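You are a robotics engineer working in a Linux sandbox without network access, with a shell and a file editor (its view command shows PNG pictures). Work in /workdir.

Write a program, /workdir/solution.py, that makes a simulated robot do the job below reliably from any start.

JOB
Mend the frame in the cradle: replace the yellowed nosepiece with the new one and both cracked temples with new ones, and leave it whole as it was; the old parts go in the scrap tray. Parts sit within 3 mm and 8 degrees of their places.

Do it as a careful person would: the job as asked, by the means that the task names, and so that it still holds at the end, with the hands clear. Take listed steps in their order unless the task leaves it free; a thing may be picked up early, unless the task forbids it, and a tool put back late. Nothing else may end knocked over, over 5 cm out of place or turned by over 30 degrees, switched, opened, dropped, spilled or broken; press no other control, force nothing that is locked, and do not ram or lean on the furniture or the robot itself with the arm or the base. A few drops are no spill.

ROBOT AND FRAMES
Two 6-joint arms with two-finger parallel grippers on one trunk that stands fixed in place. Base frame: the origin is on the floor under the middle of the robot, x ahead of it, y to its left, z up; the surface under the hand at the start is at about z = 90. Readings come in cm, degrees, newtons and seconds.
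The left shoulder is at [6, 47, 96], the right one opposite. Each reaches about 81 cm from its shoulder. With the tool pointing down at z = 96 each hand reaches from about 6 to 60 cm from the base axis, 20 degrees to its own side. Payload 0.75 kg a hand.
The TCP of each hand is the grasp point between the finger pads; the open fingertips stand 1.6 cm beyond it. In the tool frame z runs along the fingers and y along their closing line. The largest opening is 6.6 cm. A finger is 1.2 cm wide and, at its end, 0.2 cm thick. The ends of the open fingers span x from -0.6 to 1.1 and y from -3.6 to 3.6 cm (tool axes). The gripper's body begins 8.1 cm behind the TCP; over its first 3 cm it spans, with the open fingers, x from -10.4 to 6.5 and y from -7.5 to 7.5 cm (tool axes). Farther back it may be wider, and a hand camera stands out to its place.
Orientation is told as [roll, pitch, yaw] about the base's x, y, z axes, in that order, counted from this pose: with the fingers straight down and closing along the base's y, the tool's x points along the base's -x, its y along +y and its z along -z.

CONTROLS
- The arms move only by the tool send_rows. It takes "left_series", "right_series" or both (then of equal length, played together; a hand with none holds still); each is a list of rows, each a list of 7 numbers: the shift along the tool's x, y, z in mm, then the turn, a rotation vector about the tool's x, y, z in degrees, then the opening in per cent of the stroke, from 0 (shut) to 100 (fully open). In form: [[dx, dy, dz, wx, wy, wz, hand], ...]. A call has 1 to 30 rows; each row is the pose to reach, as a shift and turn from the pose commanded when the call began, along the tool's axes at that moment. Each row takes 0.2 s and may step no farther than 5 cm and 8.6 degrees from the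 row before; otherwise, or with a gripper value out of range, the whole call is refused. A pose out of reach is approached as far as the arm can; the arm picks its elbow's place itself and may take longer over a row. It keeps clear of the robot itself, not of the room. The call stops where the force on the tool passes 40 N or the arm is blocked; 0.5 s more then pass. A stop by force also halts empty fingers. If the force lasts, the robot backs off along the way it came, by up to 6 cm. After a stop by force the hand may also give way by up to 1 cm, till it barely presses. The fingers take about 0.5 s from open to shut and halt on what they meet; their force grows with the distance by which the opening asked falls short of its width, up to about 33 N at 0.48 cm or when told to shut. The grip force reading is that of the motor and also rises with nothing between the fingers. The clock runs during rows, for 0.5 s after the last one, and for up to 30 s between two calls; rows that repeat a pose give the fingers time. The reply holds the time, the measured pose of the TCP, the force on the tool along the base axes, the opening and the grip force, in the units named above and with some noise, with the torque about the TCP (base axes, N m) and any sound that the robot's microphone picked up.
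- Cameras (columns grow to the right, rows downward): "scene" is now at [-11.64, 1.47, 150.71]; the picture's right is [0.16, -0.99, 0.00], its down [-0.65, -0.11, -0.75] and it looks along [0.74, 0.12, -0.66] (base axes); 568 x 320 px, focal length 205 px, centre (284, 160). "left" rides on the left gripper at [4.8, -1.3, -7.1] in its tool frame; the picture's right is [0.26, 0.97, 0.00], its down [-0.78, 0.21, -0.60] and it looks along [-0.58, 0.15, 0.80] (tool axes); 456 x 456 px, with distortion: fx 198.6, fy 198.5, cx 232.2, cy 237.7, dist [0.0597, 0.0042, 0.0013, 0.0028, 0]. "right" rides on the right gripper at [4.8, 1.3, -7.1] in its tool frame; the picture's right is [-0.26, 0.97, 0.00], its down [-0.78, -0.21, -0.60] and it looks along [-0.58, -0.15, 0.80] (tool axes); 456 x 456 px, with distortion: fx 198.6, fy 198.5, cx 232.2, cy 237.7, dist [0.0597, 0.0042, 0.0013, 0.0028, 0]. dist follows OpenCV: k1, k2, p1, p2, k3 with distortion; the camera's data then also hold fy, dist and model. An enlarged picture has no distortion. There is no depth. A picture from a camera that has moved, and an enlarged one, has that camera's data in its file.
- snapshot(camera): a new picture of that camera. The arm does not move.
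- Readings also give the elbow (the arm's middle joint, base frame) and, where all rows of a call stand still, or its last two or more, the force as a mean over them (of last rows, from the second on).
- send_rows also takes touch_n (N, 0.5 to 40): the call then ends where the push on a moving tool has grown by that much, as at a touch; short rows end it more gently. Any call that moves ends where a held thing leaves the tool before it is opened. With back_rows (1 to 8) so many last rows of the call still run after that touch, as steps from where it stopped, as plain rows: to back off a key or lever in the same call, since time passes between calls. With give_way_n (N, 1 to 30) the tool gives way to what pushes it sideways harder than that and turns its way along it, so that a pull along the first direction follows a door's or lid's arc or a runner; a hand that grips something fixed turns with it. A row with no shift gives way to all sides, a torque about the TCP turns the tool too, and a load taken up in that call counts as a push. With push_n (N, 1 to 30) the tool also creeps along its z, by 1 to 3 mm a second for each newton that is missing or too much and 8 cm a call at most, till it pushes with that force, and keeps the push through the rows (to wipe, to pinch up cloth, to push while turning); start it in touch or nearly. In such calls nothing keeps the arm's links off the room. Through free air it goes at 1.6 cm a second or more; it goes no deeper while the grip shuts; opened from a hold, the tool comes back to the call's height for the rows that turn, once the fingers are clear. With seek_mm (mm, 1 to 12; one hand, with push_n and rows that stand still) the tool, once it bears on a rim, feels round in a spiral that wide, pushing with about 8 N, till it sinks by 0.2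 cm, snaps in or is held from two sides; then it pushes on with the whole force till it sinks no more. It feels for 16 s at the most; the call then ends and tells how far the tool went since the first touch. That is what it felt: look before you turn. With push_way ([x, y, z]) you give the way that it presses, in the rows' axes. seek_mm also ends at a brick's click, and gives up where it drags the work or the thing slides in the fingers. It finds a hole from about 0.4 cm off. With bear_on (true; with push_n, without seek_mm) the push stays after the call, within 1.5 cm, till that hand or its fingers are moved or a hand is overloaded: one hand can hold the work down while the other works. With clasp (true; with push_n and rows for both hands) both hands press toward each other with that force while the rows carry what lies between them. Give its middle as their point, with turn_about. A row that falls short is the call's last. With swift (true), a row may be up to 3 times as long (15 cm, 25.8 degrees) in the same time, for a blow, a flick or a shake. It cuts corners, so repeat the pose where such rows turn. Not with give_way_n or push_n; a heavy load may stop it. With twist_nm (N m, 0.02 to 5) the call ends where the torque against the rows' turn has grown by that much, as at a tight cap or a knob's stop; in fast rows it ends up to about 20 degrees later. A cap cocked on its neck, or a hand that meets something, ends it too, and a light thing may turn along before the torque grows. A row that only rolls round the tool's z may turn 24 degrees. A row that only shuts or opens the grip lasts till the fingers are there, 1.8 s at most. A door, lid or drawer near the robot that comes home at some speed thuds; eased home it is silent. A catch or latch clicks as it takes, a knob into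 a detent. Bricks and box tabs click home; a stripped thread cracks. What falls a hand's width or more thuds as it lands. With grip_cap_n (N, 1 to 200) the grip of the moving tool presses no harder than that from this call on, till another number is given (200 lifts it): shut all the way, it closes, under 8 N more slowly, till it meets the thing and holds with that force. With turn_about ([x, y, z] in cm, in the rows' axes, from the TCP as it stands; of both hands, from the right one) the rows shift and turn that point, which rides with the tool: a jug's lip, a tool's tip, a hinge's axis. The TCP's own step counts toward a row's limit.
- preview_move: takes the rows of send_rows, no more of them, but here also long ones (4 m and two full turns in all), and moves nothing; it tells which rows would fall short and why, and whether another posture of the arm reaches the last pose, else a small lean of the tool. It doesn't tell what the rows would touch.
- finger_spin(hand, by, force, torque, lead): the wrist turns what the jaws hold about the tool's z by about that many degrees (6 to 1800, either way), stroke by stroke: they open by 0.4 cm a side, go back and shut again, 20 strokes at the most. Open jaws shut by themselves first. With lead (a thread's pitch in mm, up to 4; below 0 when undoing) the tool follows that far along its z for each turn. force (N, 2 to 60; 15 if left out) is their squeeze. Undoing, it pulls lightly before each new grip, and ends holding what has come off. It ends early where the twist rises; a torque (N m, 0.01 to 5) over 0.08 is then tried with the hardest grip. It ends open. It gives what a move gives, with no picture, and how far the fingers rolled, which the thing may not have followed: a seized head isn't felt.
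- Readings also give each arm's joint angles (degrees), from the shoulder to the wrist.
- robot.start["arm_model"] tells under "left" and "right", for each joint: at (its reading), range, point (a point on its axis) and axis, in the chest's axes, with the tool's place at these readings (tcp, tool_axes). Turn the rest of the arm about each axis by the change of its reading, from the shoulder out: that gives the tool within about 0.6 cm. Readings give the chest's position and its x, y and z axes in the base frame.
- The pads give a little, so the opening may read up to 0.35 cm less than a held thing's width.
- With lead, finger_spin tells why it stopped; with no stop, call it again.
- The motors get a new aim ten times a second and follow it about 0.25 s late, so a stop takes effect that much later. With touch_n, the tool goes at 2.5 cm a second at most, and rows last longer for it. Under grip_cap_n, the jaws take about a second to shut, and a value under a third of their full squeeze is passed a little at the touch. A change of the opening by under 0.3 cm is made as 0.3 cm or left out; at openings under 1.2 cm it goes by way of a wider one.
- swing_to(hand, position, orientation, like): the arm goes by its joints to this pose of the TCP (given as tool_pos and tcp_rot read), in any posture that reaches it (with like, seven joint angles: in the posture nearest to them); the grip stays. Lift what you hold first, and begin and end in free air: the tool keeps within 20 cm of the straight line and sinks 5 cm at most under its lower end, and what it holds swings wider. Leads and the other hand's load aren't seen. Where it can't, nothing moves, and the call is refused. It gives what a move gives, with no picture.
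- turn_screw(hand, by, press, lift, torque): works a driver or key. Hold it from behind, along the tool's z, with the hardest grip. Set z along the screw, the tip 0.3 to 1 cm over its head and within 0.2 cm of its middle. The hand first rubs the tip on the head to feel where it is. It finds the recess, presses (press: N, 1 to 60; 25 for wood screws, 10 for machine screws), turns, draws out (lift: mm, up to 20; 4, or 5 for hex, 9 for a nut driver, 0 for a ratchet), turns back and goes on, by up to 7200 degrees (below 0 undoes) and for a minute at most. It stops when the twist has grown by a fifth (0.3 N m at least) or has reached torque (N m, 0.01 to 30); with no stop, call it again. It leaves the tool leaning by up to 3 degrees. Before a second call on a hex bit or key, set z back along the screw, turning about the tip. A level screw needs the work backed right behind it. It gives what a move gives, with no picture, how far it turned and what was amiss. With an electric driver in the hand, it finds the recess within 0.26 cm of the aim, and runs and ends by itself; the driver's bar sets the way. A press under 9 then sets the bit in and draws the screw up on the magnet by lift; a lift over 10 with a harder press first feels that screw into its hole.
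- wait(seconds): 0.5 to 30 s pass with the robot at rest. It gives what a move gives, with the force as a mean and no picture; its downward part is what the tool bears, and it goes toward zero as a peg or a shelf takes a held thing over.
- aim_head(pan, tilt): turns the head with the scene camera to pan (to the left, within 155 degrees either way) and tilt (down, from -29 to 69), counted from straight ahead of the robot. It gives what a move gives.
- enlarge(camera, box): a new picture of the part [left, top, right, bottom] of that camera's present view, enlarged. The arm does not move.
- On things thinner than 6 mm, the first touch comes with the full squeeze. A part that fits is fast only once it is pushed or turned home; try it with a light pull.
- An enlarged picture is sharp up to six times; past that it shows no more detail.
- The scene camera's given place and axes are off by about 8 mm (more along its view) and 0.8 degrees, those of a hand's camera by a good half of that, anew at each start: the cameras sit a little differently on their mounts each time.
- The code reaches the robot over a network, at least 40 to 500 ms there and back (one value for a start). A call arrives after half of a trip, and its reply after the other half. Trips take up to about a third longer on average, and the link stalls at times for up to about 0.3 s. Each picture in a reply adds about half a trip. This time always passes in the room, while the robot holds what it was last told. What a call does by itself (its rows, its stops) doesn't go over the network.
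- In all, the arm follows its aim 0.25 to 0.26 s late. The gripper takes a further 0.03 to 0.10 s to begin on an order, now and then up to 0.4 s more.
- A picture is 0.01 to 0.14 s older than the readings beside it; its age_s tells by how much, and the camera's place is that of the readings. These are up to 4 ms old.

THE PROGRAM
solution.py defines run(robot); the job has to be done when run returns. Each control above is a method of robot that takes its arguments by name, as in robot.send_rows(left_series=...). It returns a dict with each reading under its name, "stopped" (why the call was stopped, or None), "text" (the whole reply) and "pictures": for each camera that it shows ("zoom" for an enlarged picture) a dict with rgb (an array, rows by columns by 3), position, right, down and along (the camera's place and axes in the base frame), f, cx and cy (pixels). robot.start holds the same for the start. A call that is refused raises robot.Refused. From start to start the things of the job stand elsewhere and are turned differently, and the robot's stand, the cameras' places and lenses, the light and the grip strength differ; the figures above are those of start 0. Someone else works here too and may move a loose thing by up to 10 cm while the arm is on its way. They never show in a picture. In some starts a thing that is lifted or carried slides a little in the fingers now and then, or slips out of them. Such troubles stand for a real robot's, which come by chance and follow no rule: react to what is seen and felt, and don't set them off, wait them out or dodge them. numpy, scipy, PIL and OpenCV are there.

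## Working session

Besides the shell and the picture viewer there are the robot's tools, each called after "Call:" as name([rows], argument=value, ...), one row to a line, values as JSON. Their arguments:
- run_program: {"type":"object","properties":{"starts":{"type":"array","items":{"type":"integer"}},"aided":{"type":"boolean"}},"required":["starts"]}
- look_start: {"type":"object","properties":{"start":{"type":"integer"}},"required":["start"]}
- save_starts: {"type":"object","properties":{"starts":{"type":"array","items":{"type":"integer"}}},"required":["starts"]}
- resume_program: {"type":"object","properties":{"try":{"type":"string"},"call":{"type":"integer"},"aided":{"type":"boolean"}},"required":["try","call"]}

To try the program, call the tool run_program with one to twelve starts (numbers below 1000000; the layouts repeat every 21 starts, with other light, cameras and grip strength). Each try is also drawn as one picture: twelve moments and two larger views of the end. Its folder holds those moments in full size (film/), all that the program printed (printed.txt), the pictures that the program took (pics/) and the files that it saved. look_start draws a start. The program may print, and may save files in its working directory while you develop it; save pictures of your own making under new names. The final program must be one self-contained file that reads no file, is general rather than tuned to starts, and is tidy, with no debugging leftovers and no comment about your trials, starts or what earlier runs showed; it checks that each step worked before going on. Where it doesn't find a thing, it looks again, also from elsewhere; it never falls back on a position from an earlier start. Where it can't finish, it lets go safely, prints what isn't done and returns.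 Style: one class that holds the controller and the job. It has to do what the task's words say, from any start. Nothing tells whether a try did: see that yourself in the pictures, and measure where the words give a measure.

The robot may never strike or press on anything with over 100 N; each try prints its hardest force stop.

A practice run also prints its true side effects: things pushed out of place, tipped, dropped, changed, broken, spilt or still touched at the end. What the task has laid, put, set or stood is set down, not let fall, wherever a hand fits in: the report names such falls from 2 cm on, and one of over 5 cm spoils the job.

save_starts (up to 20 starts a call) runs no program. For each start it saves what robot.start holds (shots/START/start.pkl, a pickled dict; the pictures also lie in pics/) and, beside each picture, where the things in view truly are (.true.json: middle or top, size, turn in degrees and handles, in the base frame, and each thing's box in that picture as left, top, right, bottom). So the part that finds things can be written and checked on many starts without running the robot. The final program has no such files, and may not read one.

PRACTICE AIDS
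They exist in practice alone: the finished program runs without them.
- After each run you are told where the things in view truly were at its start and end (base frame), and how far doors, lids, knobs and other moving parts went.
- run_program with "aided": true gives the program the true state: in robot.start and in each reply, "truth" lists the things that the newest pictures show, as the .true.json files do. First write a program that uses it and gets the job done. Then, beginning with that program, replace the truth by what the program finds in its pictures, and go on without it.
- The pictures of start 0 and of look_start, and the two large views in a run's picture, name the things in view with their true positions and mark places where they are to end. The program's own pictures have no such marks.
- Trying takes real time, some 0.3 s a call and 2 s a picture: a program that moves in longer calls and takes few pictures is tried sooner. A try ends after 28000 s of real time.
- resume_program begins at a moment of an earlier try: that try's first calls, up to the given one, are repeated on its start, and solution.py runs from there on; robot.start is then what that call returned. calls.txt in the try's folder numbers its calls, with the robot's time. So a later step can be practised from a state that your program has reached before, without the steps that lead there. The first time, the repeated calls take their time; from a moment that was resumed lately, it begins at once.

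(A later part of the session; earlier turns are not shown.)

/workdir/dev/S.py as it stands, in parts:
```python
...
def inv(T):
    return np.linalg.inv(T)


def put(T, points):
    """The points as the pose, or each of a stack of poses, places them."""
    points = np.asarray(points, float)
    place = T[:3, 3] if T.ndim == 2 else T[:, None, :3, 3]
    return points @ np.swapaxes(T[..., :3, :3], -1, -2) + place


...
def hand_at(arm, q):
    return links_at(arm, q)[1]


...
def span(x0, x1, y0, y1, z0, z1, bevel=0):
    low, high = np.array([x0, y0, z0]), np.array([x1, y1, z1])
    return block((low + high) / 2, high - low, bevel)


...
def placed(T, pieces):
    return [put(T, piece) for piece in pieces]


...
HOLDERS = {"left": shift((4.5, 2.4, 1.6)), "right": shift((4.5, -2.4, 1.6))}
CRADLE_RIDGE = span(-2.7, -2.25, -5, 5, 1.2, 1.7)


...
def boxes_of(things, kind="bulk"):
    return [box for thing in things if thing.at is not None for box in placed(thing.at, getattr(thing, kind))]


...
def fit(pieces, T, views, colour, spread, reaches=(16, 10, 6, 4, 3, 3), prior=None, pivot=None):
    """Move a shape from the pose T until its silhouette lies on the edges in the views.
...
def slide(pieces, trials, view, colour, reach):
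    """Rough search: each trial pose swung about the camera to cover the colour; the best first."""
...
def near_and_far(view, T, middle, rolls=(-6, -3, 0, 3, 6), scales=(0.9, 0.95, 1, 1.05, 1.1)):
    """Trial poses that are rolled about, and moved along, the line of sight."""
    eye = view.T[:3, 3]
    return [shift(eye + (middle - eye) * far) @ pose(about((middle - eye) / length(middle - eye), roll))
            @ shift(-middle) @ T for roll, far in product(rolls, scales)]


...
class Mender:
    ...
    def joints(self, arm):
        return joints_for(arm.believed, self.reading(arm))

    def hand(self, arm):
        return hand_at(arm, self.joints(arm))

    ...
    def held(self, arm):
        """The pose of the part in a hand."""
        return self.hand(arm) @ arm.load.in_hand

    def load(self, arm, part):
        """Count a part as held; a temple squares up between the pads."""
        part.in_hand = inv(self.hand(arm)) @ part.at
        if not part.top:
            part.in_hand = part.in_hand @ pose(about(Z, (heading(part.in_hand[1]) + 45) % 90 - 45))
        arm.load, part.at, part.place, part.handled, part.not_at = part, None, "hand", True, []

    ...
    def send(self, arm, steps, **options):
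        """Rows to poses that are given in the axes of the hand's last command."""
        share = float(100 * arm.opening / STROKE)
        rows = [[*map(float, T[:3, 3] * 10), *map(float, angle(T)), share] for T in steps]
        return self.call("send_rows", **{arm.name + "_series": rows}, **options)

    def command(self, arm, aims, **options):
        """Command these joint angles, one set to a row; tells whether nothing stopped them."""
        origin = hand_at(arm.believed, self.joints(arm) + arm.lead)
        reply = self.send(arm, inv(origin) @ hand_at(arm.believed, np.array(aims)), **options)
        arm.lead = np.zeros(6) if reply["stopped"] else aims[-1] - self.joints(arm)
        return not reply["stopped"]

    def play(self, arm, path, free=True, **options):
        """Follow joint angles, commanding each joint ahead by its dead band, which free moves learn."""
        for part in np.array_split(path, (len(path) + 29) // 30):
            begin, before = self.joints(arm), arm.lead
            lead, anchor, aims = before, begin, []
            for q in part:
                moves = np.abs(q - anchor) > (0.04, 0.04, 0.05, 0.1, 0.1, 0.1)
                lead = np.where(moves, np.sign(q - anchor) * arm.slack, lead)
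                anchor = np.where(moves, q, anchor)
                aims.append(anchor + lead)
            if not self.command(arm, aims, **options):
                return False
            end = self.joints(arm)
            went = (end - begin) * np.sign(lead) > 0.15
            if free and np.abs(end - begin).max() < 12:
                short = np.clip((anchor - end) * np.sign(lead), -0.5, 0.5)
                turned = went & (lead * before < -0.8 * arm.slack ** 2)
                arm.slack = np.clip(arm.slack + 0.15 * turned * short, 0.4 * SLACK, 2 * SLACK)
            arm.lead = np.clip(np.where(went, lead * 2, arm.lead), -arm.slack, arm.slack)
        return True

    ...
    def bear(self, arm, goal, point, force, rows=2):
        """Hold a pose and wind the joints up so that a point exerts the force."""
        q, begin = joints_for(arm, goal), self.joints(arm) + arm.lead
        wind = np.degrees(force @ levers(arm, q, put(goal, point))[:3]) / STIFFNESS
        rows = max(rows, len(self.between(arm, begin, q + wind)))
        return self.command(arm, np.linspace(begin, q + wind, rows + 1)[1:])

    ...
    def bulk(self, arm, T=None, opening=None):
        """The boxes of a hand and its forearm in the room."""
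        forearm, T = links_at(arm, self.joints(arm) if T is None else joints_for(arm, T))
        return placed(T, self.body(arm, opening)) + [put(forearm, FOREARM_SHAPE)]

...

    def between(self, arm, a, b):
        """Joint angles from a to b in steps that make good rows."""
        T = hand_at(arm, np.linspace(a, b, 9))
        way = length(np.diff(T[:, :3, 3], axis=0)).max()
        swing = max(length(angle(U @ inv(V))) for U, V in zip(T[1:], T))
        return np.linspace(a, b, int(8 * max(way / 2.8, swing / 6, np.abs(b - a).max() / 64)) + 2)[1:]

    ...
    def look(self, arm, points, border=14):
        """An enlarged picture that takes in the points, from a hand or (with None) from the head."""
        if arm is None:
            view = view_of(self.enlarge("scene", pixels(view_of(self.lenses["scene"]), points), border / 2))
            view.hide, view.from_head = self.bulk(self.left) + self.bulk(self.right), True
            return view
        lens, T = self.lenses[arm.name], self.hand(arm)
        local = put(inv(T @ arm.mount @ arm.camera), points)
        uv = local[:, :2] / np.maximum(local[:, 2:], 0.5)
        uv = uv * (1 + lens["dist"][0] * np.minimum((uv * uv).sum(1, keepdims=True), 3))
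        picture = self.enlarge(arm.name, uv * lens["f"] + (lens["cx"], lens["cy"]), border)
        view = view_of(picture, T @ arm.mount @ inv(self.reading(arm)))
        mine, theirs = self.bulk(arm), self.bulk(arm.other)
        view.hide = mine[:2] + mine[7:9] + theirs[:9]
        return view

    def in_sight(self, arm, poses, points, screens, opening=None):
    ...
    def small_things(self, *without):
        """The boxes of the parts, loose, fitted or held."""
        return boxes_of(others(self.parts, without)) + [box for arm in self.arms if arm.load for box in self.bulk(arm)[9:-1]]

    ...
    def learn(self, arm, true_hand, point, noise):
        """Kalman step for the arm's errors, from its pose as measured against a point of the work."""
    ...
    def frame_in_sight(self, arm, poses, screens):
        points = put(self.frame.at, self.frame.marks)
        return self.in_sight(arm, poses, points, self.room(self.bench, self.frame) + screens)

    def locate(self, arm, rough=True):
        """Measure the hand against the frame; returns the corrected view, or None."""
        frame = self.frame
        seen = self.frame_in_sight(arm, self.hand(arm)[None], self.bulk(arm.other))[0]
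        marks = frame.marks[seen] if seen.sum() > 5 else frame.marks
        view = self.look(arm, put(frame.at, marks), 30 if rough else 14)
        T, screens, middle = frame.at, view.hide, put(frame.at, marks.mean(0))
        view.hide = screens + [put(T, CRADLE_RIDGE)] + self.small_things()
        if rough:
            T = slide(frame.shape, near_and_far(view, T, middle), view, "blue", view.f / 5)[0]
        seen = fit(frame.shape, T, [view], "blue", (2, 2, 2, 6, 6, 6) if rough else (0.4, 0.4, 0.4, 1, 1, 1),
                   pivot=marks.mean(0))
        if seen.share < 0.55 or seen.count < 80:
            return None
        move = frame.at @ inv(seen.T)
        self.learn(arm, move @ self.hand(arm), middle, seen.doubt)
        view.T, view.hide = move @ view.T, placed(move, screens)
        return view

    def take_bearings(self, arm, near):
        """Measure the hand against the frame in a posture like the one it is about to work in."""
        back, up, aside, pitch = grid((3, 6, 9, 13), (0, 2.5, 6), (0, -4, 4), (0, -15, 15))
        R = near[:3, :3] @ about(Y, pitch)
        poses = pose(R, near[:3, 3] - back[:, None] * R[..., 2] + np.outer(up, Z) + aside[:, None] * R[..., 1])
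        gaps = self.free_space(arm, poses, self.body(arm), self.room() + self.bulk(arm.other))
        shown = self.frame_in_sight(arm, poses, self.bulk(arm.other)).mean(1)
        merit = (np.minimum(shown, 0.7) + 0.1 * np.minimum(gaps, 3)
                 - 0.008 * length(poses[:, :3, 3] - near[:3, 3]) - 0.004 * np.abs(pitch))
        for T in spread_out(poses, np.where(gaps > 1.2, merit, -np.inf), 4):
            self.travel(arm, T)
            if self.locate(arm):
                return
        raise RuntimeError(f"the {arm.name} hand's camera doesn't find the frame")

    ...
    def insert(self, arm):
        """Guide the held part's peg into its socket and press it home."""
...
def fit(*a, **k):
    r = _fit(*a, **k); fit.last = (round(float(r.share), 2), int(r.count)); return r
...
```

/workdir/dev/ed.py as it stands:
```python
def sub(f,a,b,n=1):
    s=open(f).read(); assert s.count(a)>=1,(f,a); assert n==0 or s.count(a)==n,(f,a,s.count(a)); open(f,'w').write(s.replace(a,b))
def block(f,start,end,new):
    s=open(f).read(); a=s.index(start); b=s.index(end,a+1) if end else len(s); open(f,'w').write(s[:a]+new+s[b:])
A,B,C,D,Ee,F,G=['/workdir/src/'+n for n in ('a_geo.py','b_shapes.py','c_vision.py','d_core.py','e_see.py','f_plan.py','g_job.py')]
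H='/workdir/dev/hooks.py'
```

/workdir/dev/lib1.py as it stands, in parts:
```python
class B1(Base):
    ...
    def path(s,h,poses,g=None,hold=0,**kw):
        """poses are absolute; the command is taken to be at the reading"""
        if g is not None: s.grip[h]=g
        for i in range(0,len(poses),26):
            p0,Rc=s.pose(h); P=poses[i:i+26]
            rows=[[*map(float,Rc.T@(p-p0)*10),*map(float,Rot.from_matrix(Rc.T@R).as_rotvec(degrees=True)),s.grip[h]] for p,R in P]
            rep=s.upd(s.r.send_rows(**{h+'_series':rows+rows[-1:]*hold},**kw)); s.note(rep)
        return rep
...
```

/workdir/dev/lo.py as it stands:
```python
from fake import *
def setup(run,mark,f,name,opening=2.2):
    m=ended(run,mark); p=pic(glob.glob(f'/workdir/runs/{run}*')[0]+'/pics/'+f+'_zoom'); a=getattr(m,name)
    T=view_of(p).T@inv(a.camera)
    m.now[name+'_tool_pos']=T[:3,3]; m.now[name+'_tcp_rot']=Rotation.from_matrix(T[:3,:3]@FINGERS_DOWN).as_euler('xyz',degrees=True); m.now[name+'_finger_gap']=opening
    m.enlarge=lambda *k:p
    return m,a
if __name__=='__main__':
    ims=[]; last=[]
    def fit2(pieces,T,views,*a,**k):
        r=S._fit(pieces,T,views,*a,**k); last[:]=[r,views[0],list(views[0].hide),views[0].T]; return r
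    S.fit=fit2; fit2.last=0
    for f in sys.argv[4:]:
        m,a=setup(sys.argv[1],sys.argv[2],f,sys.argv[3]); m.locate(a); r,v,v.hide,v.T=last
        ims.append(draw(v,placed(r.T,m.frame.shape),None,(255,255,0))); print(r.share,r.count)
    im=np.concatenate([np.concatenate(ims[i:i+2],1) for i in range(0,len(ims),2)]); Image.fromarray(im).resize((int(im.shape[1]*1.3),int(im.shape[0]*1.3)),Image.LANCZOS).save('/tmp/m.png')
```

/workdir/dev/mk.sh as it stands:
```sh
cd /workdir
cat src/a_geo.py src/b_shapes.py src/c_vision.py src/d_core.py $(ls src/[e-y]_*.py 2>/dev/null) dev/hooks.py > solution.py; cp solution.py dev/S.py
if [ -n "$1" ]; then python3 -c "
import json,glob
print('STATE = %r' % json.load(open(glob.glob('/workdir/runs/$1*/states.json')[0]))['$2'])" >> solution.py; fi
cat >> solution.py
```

View /tmp/m.png

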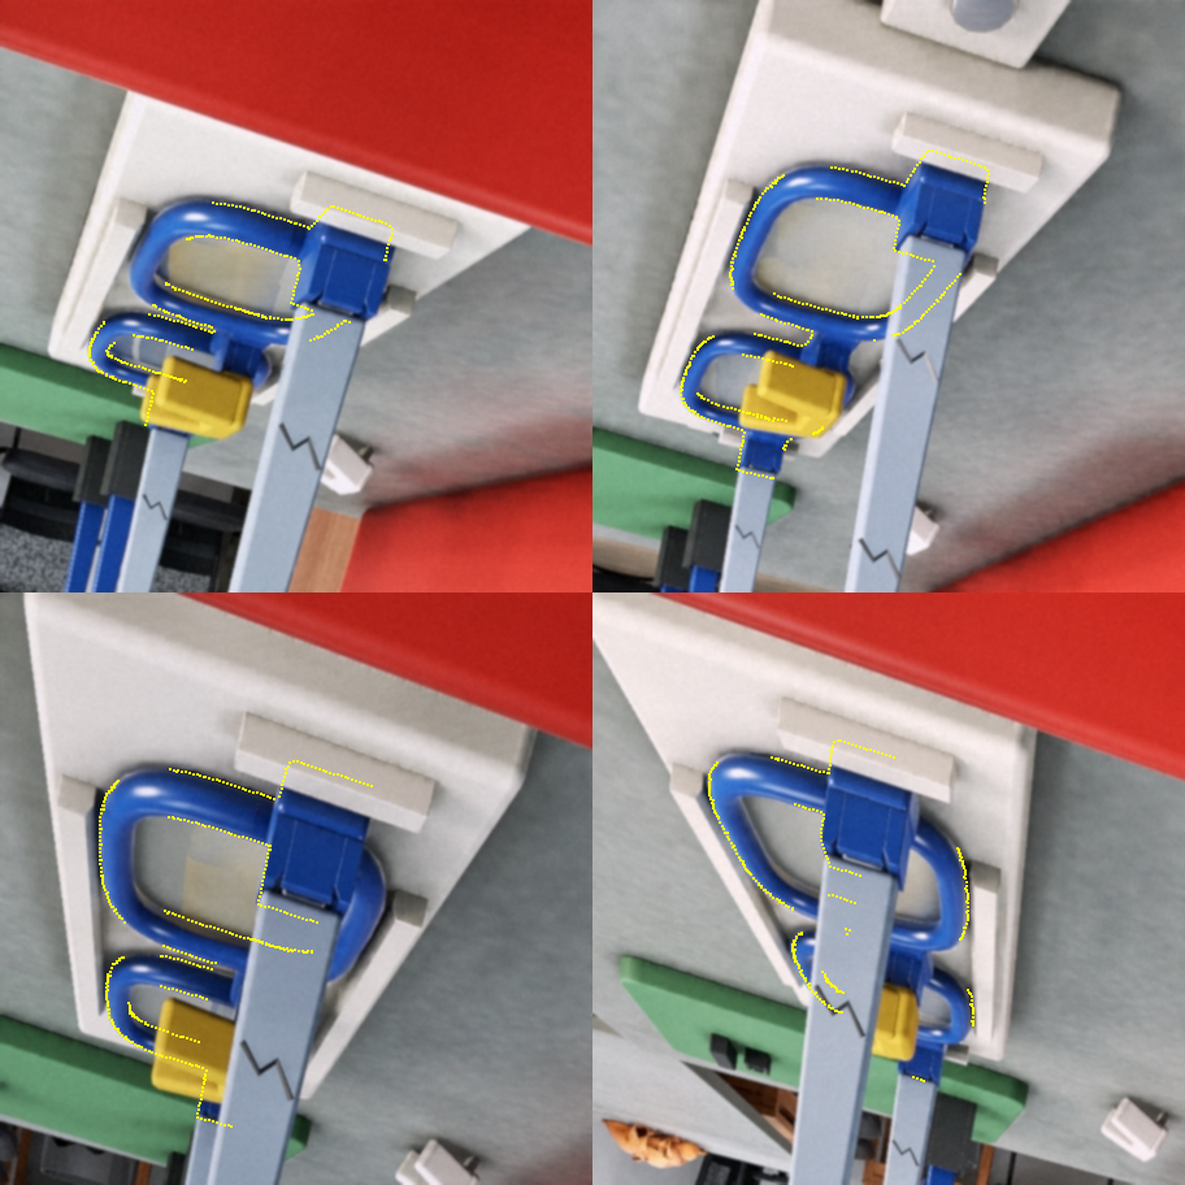

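```bash
cd /workdir; python3 - <<'E'
import sys; sys.path.insert(0,'dev')
from ed import *
block(Ee,'    def locate(self, arm, rough=True):','    def take_bearings','''    def locate(self, arm, rough=True):
        """Measure the hand against the frame; returns the corrected view, or None."""
        frame, move = self.frame, np.eye(4)
        seen = self.frame_in_sight(arm, self.hand(arm)[None], self.bulk(arm.other))[0]
        marks = frame.marks[seen] if seen.sum() > 5 else frame.marks
        view = self.look(arm, put(frame.at, marks), 30 if rough else 14)
        eye, middle, own = view.T, put(frame.at, marks.mean(0)), self.screens(arm) + self.cargo(arm)
        ridges = [ridge for ridge, out in CRADLE_RIDGES if (put(inv(frame.at), eye[:3, 3]) - ridge[0]) @ out > 0]
        others = self.bulk(arm.other)[:-1] + boxes_of(self.parts) + placed(frame.at, ridges)
        for spread in (None, (2, 2, 2, 6, 6, 6), (1, 1, 1, 3, 3, 3)) if rough else [(0.4, 0.4, 0.4, 1, 1, 1)]:
            view.T, view.hide = move @ eye, placed(move, own) + others
            seen = (fit(frame.shape, frame.at, [view], "blue", spread, pivot=marks.mean(0)) if spread else
                    Bag(T=slide(frame.shape, near_and_far(view, frame.at, middle), view, "blue", view.f / 5)[0]))
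            move = frame.at @ inv(seen.T) @ move
        if seen.share < 0.55 or seen.count < 80:
            return None
        self.learn(arm, move @ self.hand(arm), middle, seen.doubt)
        view.T, view.hide = move @ eye, self.screens(arm) + self.bulk(arm.other)[:9]
        return view

''')
sub(Ee,"        others = self.bulk(arm.other)[:-1]","        world = self.bulk(arm.other)[:-1]")
sub(Ee,"placed(move, own) + others","placed(move, own) + world")
sub(Ee,'''        mine, theirs = self.bulk(arm), self.bulk(arm.other)
        view.hide = mine[:2] + mine[7:9] + theirs[:9]
        return view
''','''        view.hide = self.screens(arm) + self.bulk(arm.other)[:9]
        return view

    def screens(self, arm):
        """The boxes of the fingers, which stand in their camera's way."""
        return self.bulk(arm)[:2] + self.bulk(arm)[7:9]

    def cargo(self, arm):
        return placed(self.held(arm), arm.load.bulk) if arm.load else []
''')
sub(Ee,"return boxes_of(others(self.parts, without)) + [box for arm in self.arms if arm.load for box in self.bulk(arm)[9:-1]]","return boxes_of(others(self.parts, without)) + self.cargo(self.left) + self.cargo(self.right)")
sub(B,"CRADLE_RIDGE = span(-2.7, -2.25, -5, 5, 1.2, 1.7)\n","""CRADLE_RIDGES = [(span(-2.7, -2.25, -5, 5, 1.2, 1.7), -X), (span(2.25, 2.7, -5, 5, 1.2, 1.7), X),
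                 (span(-0.4, 2, 6.95, 7.4, 1.2, 1.7), Y), (span(-0.4, 2, -7.4, -6.95, 1.2, 1.7), -Y)]
""")
E
bash dev/mk.sh </dev/null; cd dev; sed -i 's/ims.append(draw(v,placed(r.T,m.frame.shape),None,(255,255,0)));/im=draw(v,placed(r.T,m.frame.shape),None,(255,255,0)); v.hide=[]; ims.append(draw(v,placed(r.T,[b for b,_ in CRADLE_RIDGES]),im));/' lo.py; python3 lo.py 041_start95 survey22 left 032 034 036 039; sed -n '/PULL cracked right/,/!!/p' ../runs/041_start90/log.txt | head -12 | cut -c1-160
```

```text
  locate 22 left True 0 [ 0.59  0.92 -0.29]
0.7773851590106007 220
  locate 22 left True 0 [ 0.71  0.87 -0.13]
0.8590163934426229 262
  locate 22 left True 0 [ 0.65  0.79 -0.35]
0.6827956989247311 254
  locate 22 left True 0 [ 0.6   0.99 -0.3 ]
0.7959770114942529 277
PULL cracked right temple left (45.3 11.3 100.2 | -90 62 180) hold (44.8 15.3 91.9 | 30 61 -1) lever 1.3 gap 1.1 score 0.8
  travel 69 left (45.3 16.6 103.0 | -90 62 180)
  locate 71 left True (0.9, 243) [-0.04  0.03 -0.05]
  travel 72 left (26.0 38.0 116.4 | -45 10 0)
!! row 2 steps farther than a row can; nothing moved
PULL cracked right temple left (45.3 11.3 100.2 | -90 62 180) hold (44.8 15.3 91.9 | 30 61 -1) lever 1.3 gap 1.1 score 0.8
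  travel 79 left (45.3 16.6 103.0 | -90 62 180)
  locate 81 left True (0.89, 262) [-0.01 -0.02  0.02]
  travel 82 left (26.0 38.0 116.4 | -45 10 0)
!! row 2 steps farther than a row can; nothing moved
PULL cracked right temple left (45.3 11.3 100.2 | -90 62 180) hold (44.8 15.3 91.9 | 30 61 -1) lever 1.3 gap 1.1 score 0.8
  travel 89 left (45.3 16.6 103.0 | -90 62 180)
```

View /tmp/m.png

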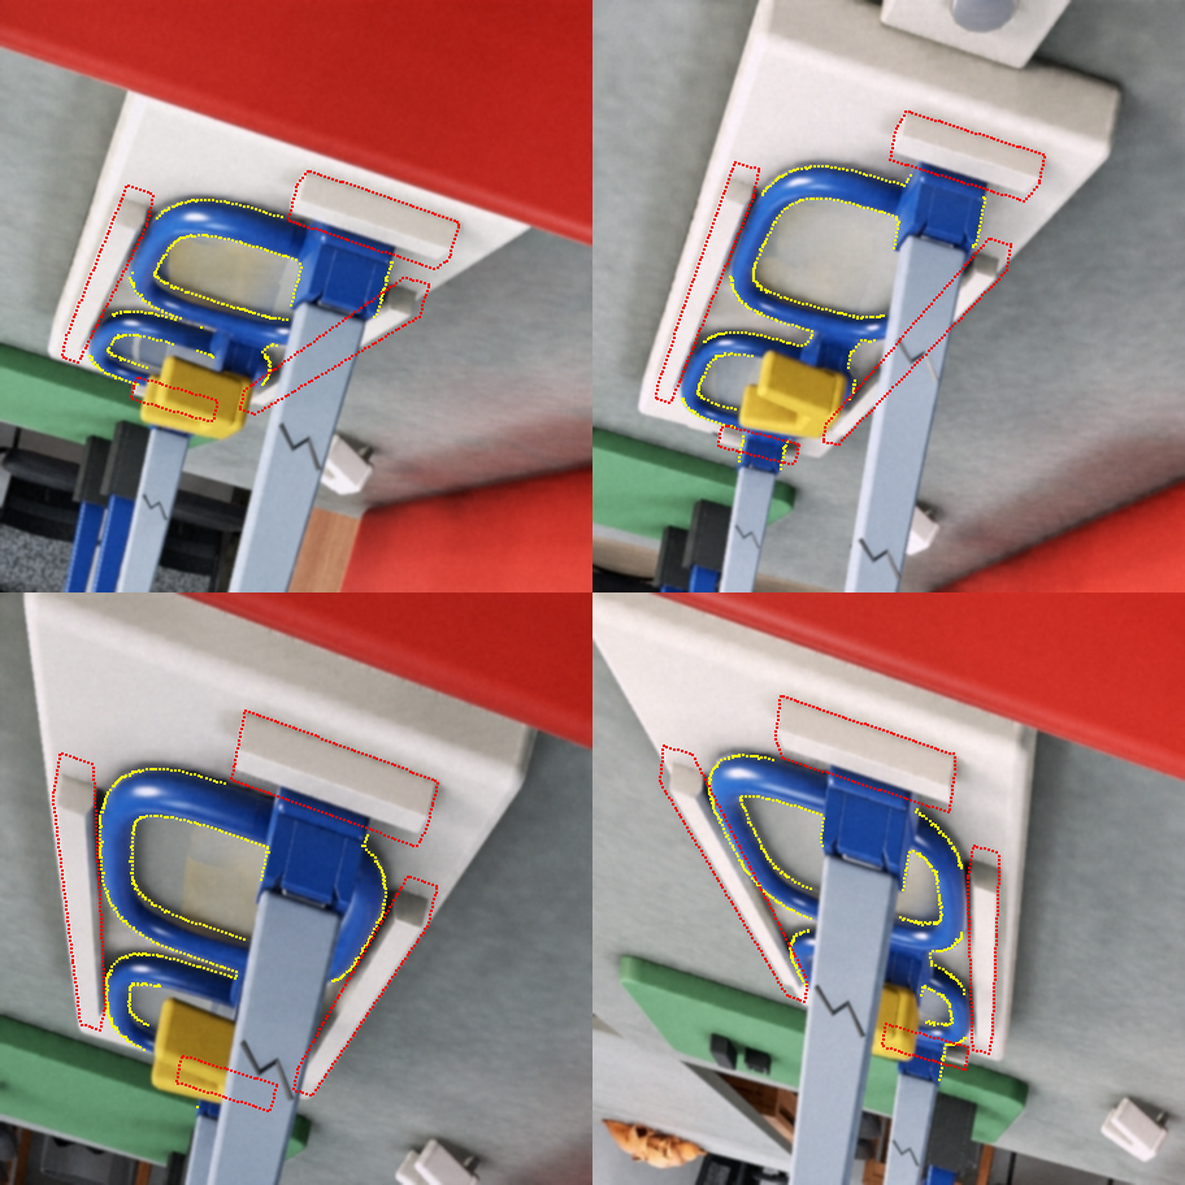

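```bash
cd /workdir; python3 - <<'E'
import sys; sys.path.insert(0,'dev')
from ed import *
sub(B,"-5, 5, 1.2, 1.7)","-4.6, 4.6, 1.2, 1.7)",2)
block(D,'    def command(self, arm','    def play(','''    def command(self, arm, aims, **options):
        """Command these joint angles in turn; tells whether nothing stopped them."""
        last = self.joints(arm) + arm.lead
        aims = np.concatenate([self.between(arm, a, b, 1.3) for a, b in zip([last, *aims], aims)])
        for rows in np.array_split(aims, (len(aims) + 29) // 30):
            steps, last = inv(hand_at(arm.believed, last)) @ hand_at(arm.believed, rows), rows[-1]
            if self.send(arm, steps, **options)["stopped"]:
                arm.lead = np.zeros(6)
                return False
            arm.lead = last - self.joints(arm)
        return True

''')
sub(D,"np.array_split(path, (len(path) + 29) // 30)","np.array_split(path, (len(path) + 26) // 27)")
sub(D,"        rows = max(rows, len(self.between(arm, begin, q + wind)))\n","")
sub(D,"def between(self, arm, a, b):","def between(self, arm, a, b, pace=1):")
sub(D,"int(8 * max(way / 2.8, swing / 6, np.abs(b - a).max() / 64)) + 2)","int(8 / pace * max(way / 2.8, swing / 6, np.abs(b - a).max() / 64)) + 2)")
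E
grep -n -E "note|FETCH" runs/041_start86/log.txt | cut -c1-140| sed -n '1,4p;8,44p'; sed -n '/PULL cracked right/,/!!/p' runs/041_start86/log.txt | head -9 | cut -c1-160
```

```text
5:  note 10 frame True 0.77 236 (39.82 18.61 90.00 | yaw -1 lean 0)
6:  note 12 spares board True 0.93 147 (40.78 -0.33 90.00 | yaw 7 lean 0)
7:  note 18 scrap tray True 0.64 122 (39.66 36.68 90.00 | yaw -0 lean 0)
8:  note 27 new nosepiece True 0.65 19 (47.88 27.59 90.51 | yaw -43 lean 20)
123:  note 178 scrap tray True 0.58 90 (39.38 36.54 90.00 | yaw 1 lean 0)
127:  note 184 new nosepiece False 0.40 21 (46.66 27.91 90.51 | yaw -163 lean 20)
128:  note 193 new nosepiece True 0.53 26 (34.35 37.62 90.51 | yaw -134 lean 20)
129:FETCH new nosepiece left 91 (34.9 38.2 90.5 | 46 4 180) spot None score 2.6
131:  note 195 new nosepiece False 0.32 78 (33.90 37.68 90.48 | yaw -128 lean 20)
132:  note 204 new nosepiece False 0.32 90 (33.93 37.71 90.56 | yaw -128 lean 20)
134:  note 206 new nosepiece False 0.33 94 (33.95 37.67 90.54 | yaw -128 lean 20)
135:  note 215 new nosepiece False 0.31 94 (33.97 37.67 90.58 | yaw -128 lean 20)
137:  note 217 new nosepiece False 0.34 79 (33.95 37.72 90.37 | yaw -127 lean 20)
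138:  note 226 new nosepiece False 0.35 78 (33.94 37.72 90.33 | yaw -126 lean 20)
140:  note 235 new nosepiece False 0.45 27 (42.75 38.81 90.51 | yaw 105 lean 20)
142:  note 237 new nosepiece False 0.00 0 None
144:  note 239 new nosepiece False 0.00 0 None
146:  note 243 new nosepiece False 0.17 37 (48.56 1.26 90.51 | yaw -97 lean 20)
148:  note 249 new nosepiece False 0.31 53 (24.06 -0.79 90.53 | yaw -97 lean 20)
150:  note 252 new nosepiece True 0.82 105 (47.64 27.41 90.51 | yaw -38 lean 20)
151:FETCH new nosepiece left 91 (47.1 27.9 90.5 | 142 4 -180) spot None score 2.3
153:  note 254 new nosepiece True 0.79 151 (47.64 27.38 90.50 | yaw -39 lean 20)
154:FETCH new nosepiece left 91 (47.1 27.8 90.5 | 143 4 -178) spot None score 2.3
156:  note 256 new nosepiece True 0.69 194 (47.65 27.28 90.44 | yaw -39 lean 20)
202:FETCH new left temple left 602 (45.0 2.1 97.3 | -83 62 0) spot None score 1.8
203:FETCH new right temple left 220 (46.2 -2.1 95.5 | 7 46 -0) spot None score 2.6
204:FETCH new right temple left 222 (46.2 -2.0 95.6 | 7 54 -0) spot None score 2.3
205:FETCH new left temple left 648 (45.4 2.7 98.9 | 7 30 -0) spot None score 2.2
207:  note 324 spares board True 0.97 146 (40.77 -0.33 90.00 | yaw 7 lean 0)
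208:FETCH new right temple left 222 (46.2 -2.0 95.6 | 7 54 0) spot None score 2.3
210:  note 327 spares board True 0.98 201 (41.17 -0.69 89.93 | yaw 7 lean 0)
211:FETCH new right temple left 222 (46.6 -2.5 95.6 | 7 54 0) spot None score 2.3
213:  note 330 new right temple True 0.67 147 (45.99 -2.43 91.65 | yaw 7 lean 1)
244:  note 372 spares board True 0.95 146 (40.75 -0.26 90.00 | yaw 8 lean 0)
245:FETCH new left temple left 220 (45.5 2.8 95.5 | 8 46 0) spot None score 2.2
247:  note 375 spares board True 1.00 204 (41.16 -0.68 89.84 | yaw 8 lean 1)
248:FETCH new left temple left 220 (45.9 2.3 95.4 | 8 47 0) spot None score 2.2
250:  note 378 new left temple True 0.60 131 (45.45 2.41 91.39 | yaw 8 lean 1)
PULL cracked right temple left (40.5 11.7 98.2 | -91 62 0) hold (40.1 16.0 91.9 | 28 62 10) lever 1.4 gap 1.1 score 1.1
  travel 77 left (36.7 23.2 104.3 | -91 62 0)
  locate 78 left True (0.88, 283) [ 0.12  0.02 -0.05]
  travel 79 left (26.0 38.0 116.4 | -45 10 0)
  travel 80 right (33.8 17.1 95.3 | 28 62 10)
  locate 82 right True (0.8, 202) [0.14 0.05 0.05]
  travel 83 right (40.1 16.0 94.2 | 28 62 10)
!! the right hand doesn't get to its place
PULL cracked right temple left (40.5 11.7 98.2 | -91 62 0) hold (40.1 16.0 91.9 | 28 62 10) lever 1.4 gap 1.1 score 1.1
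```

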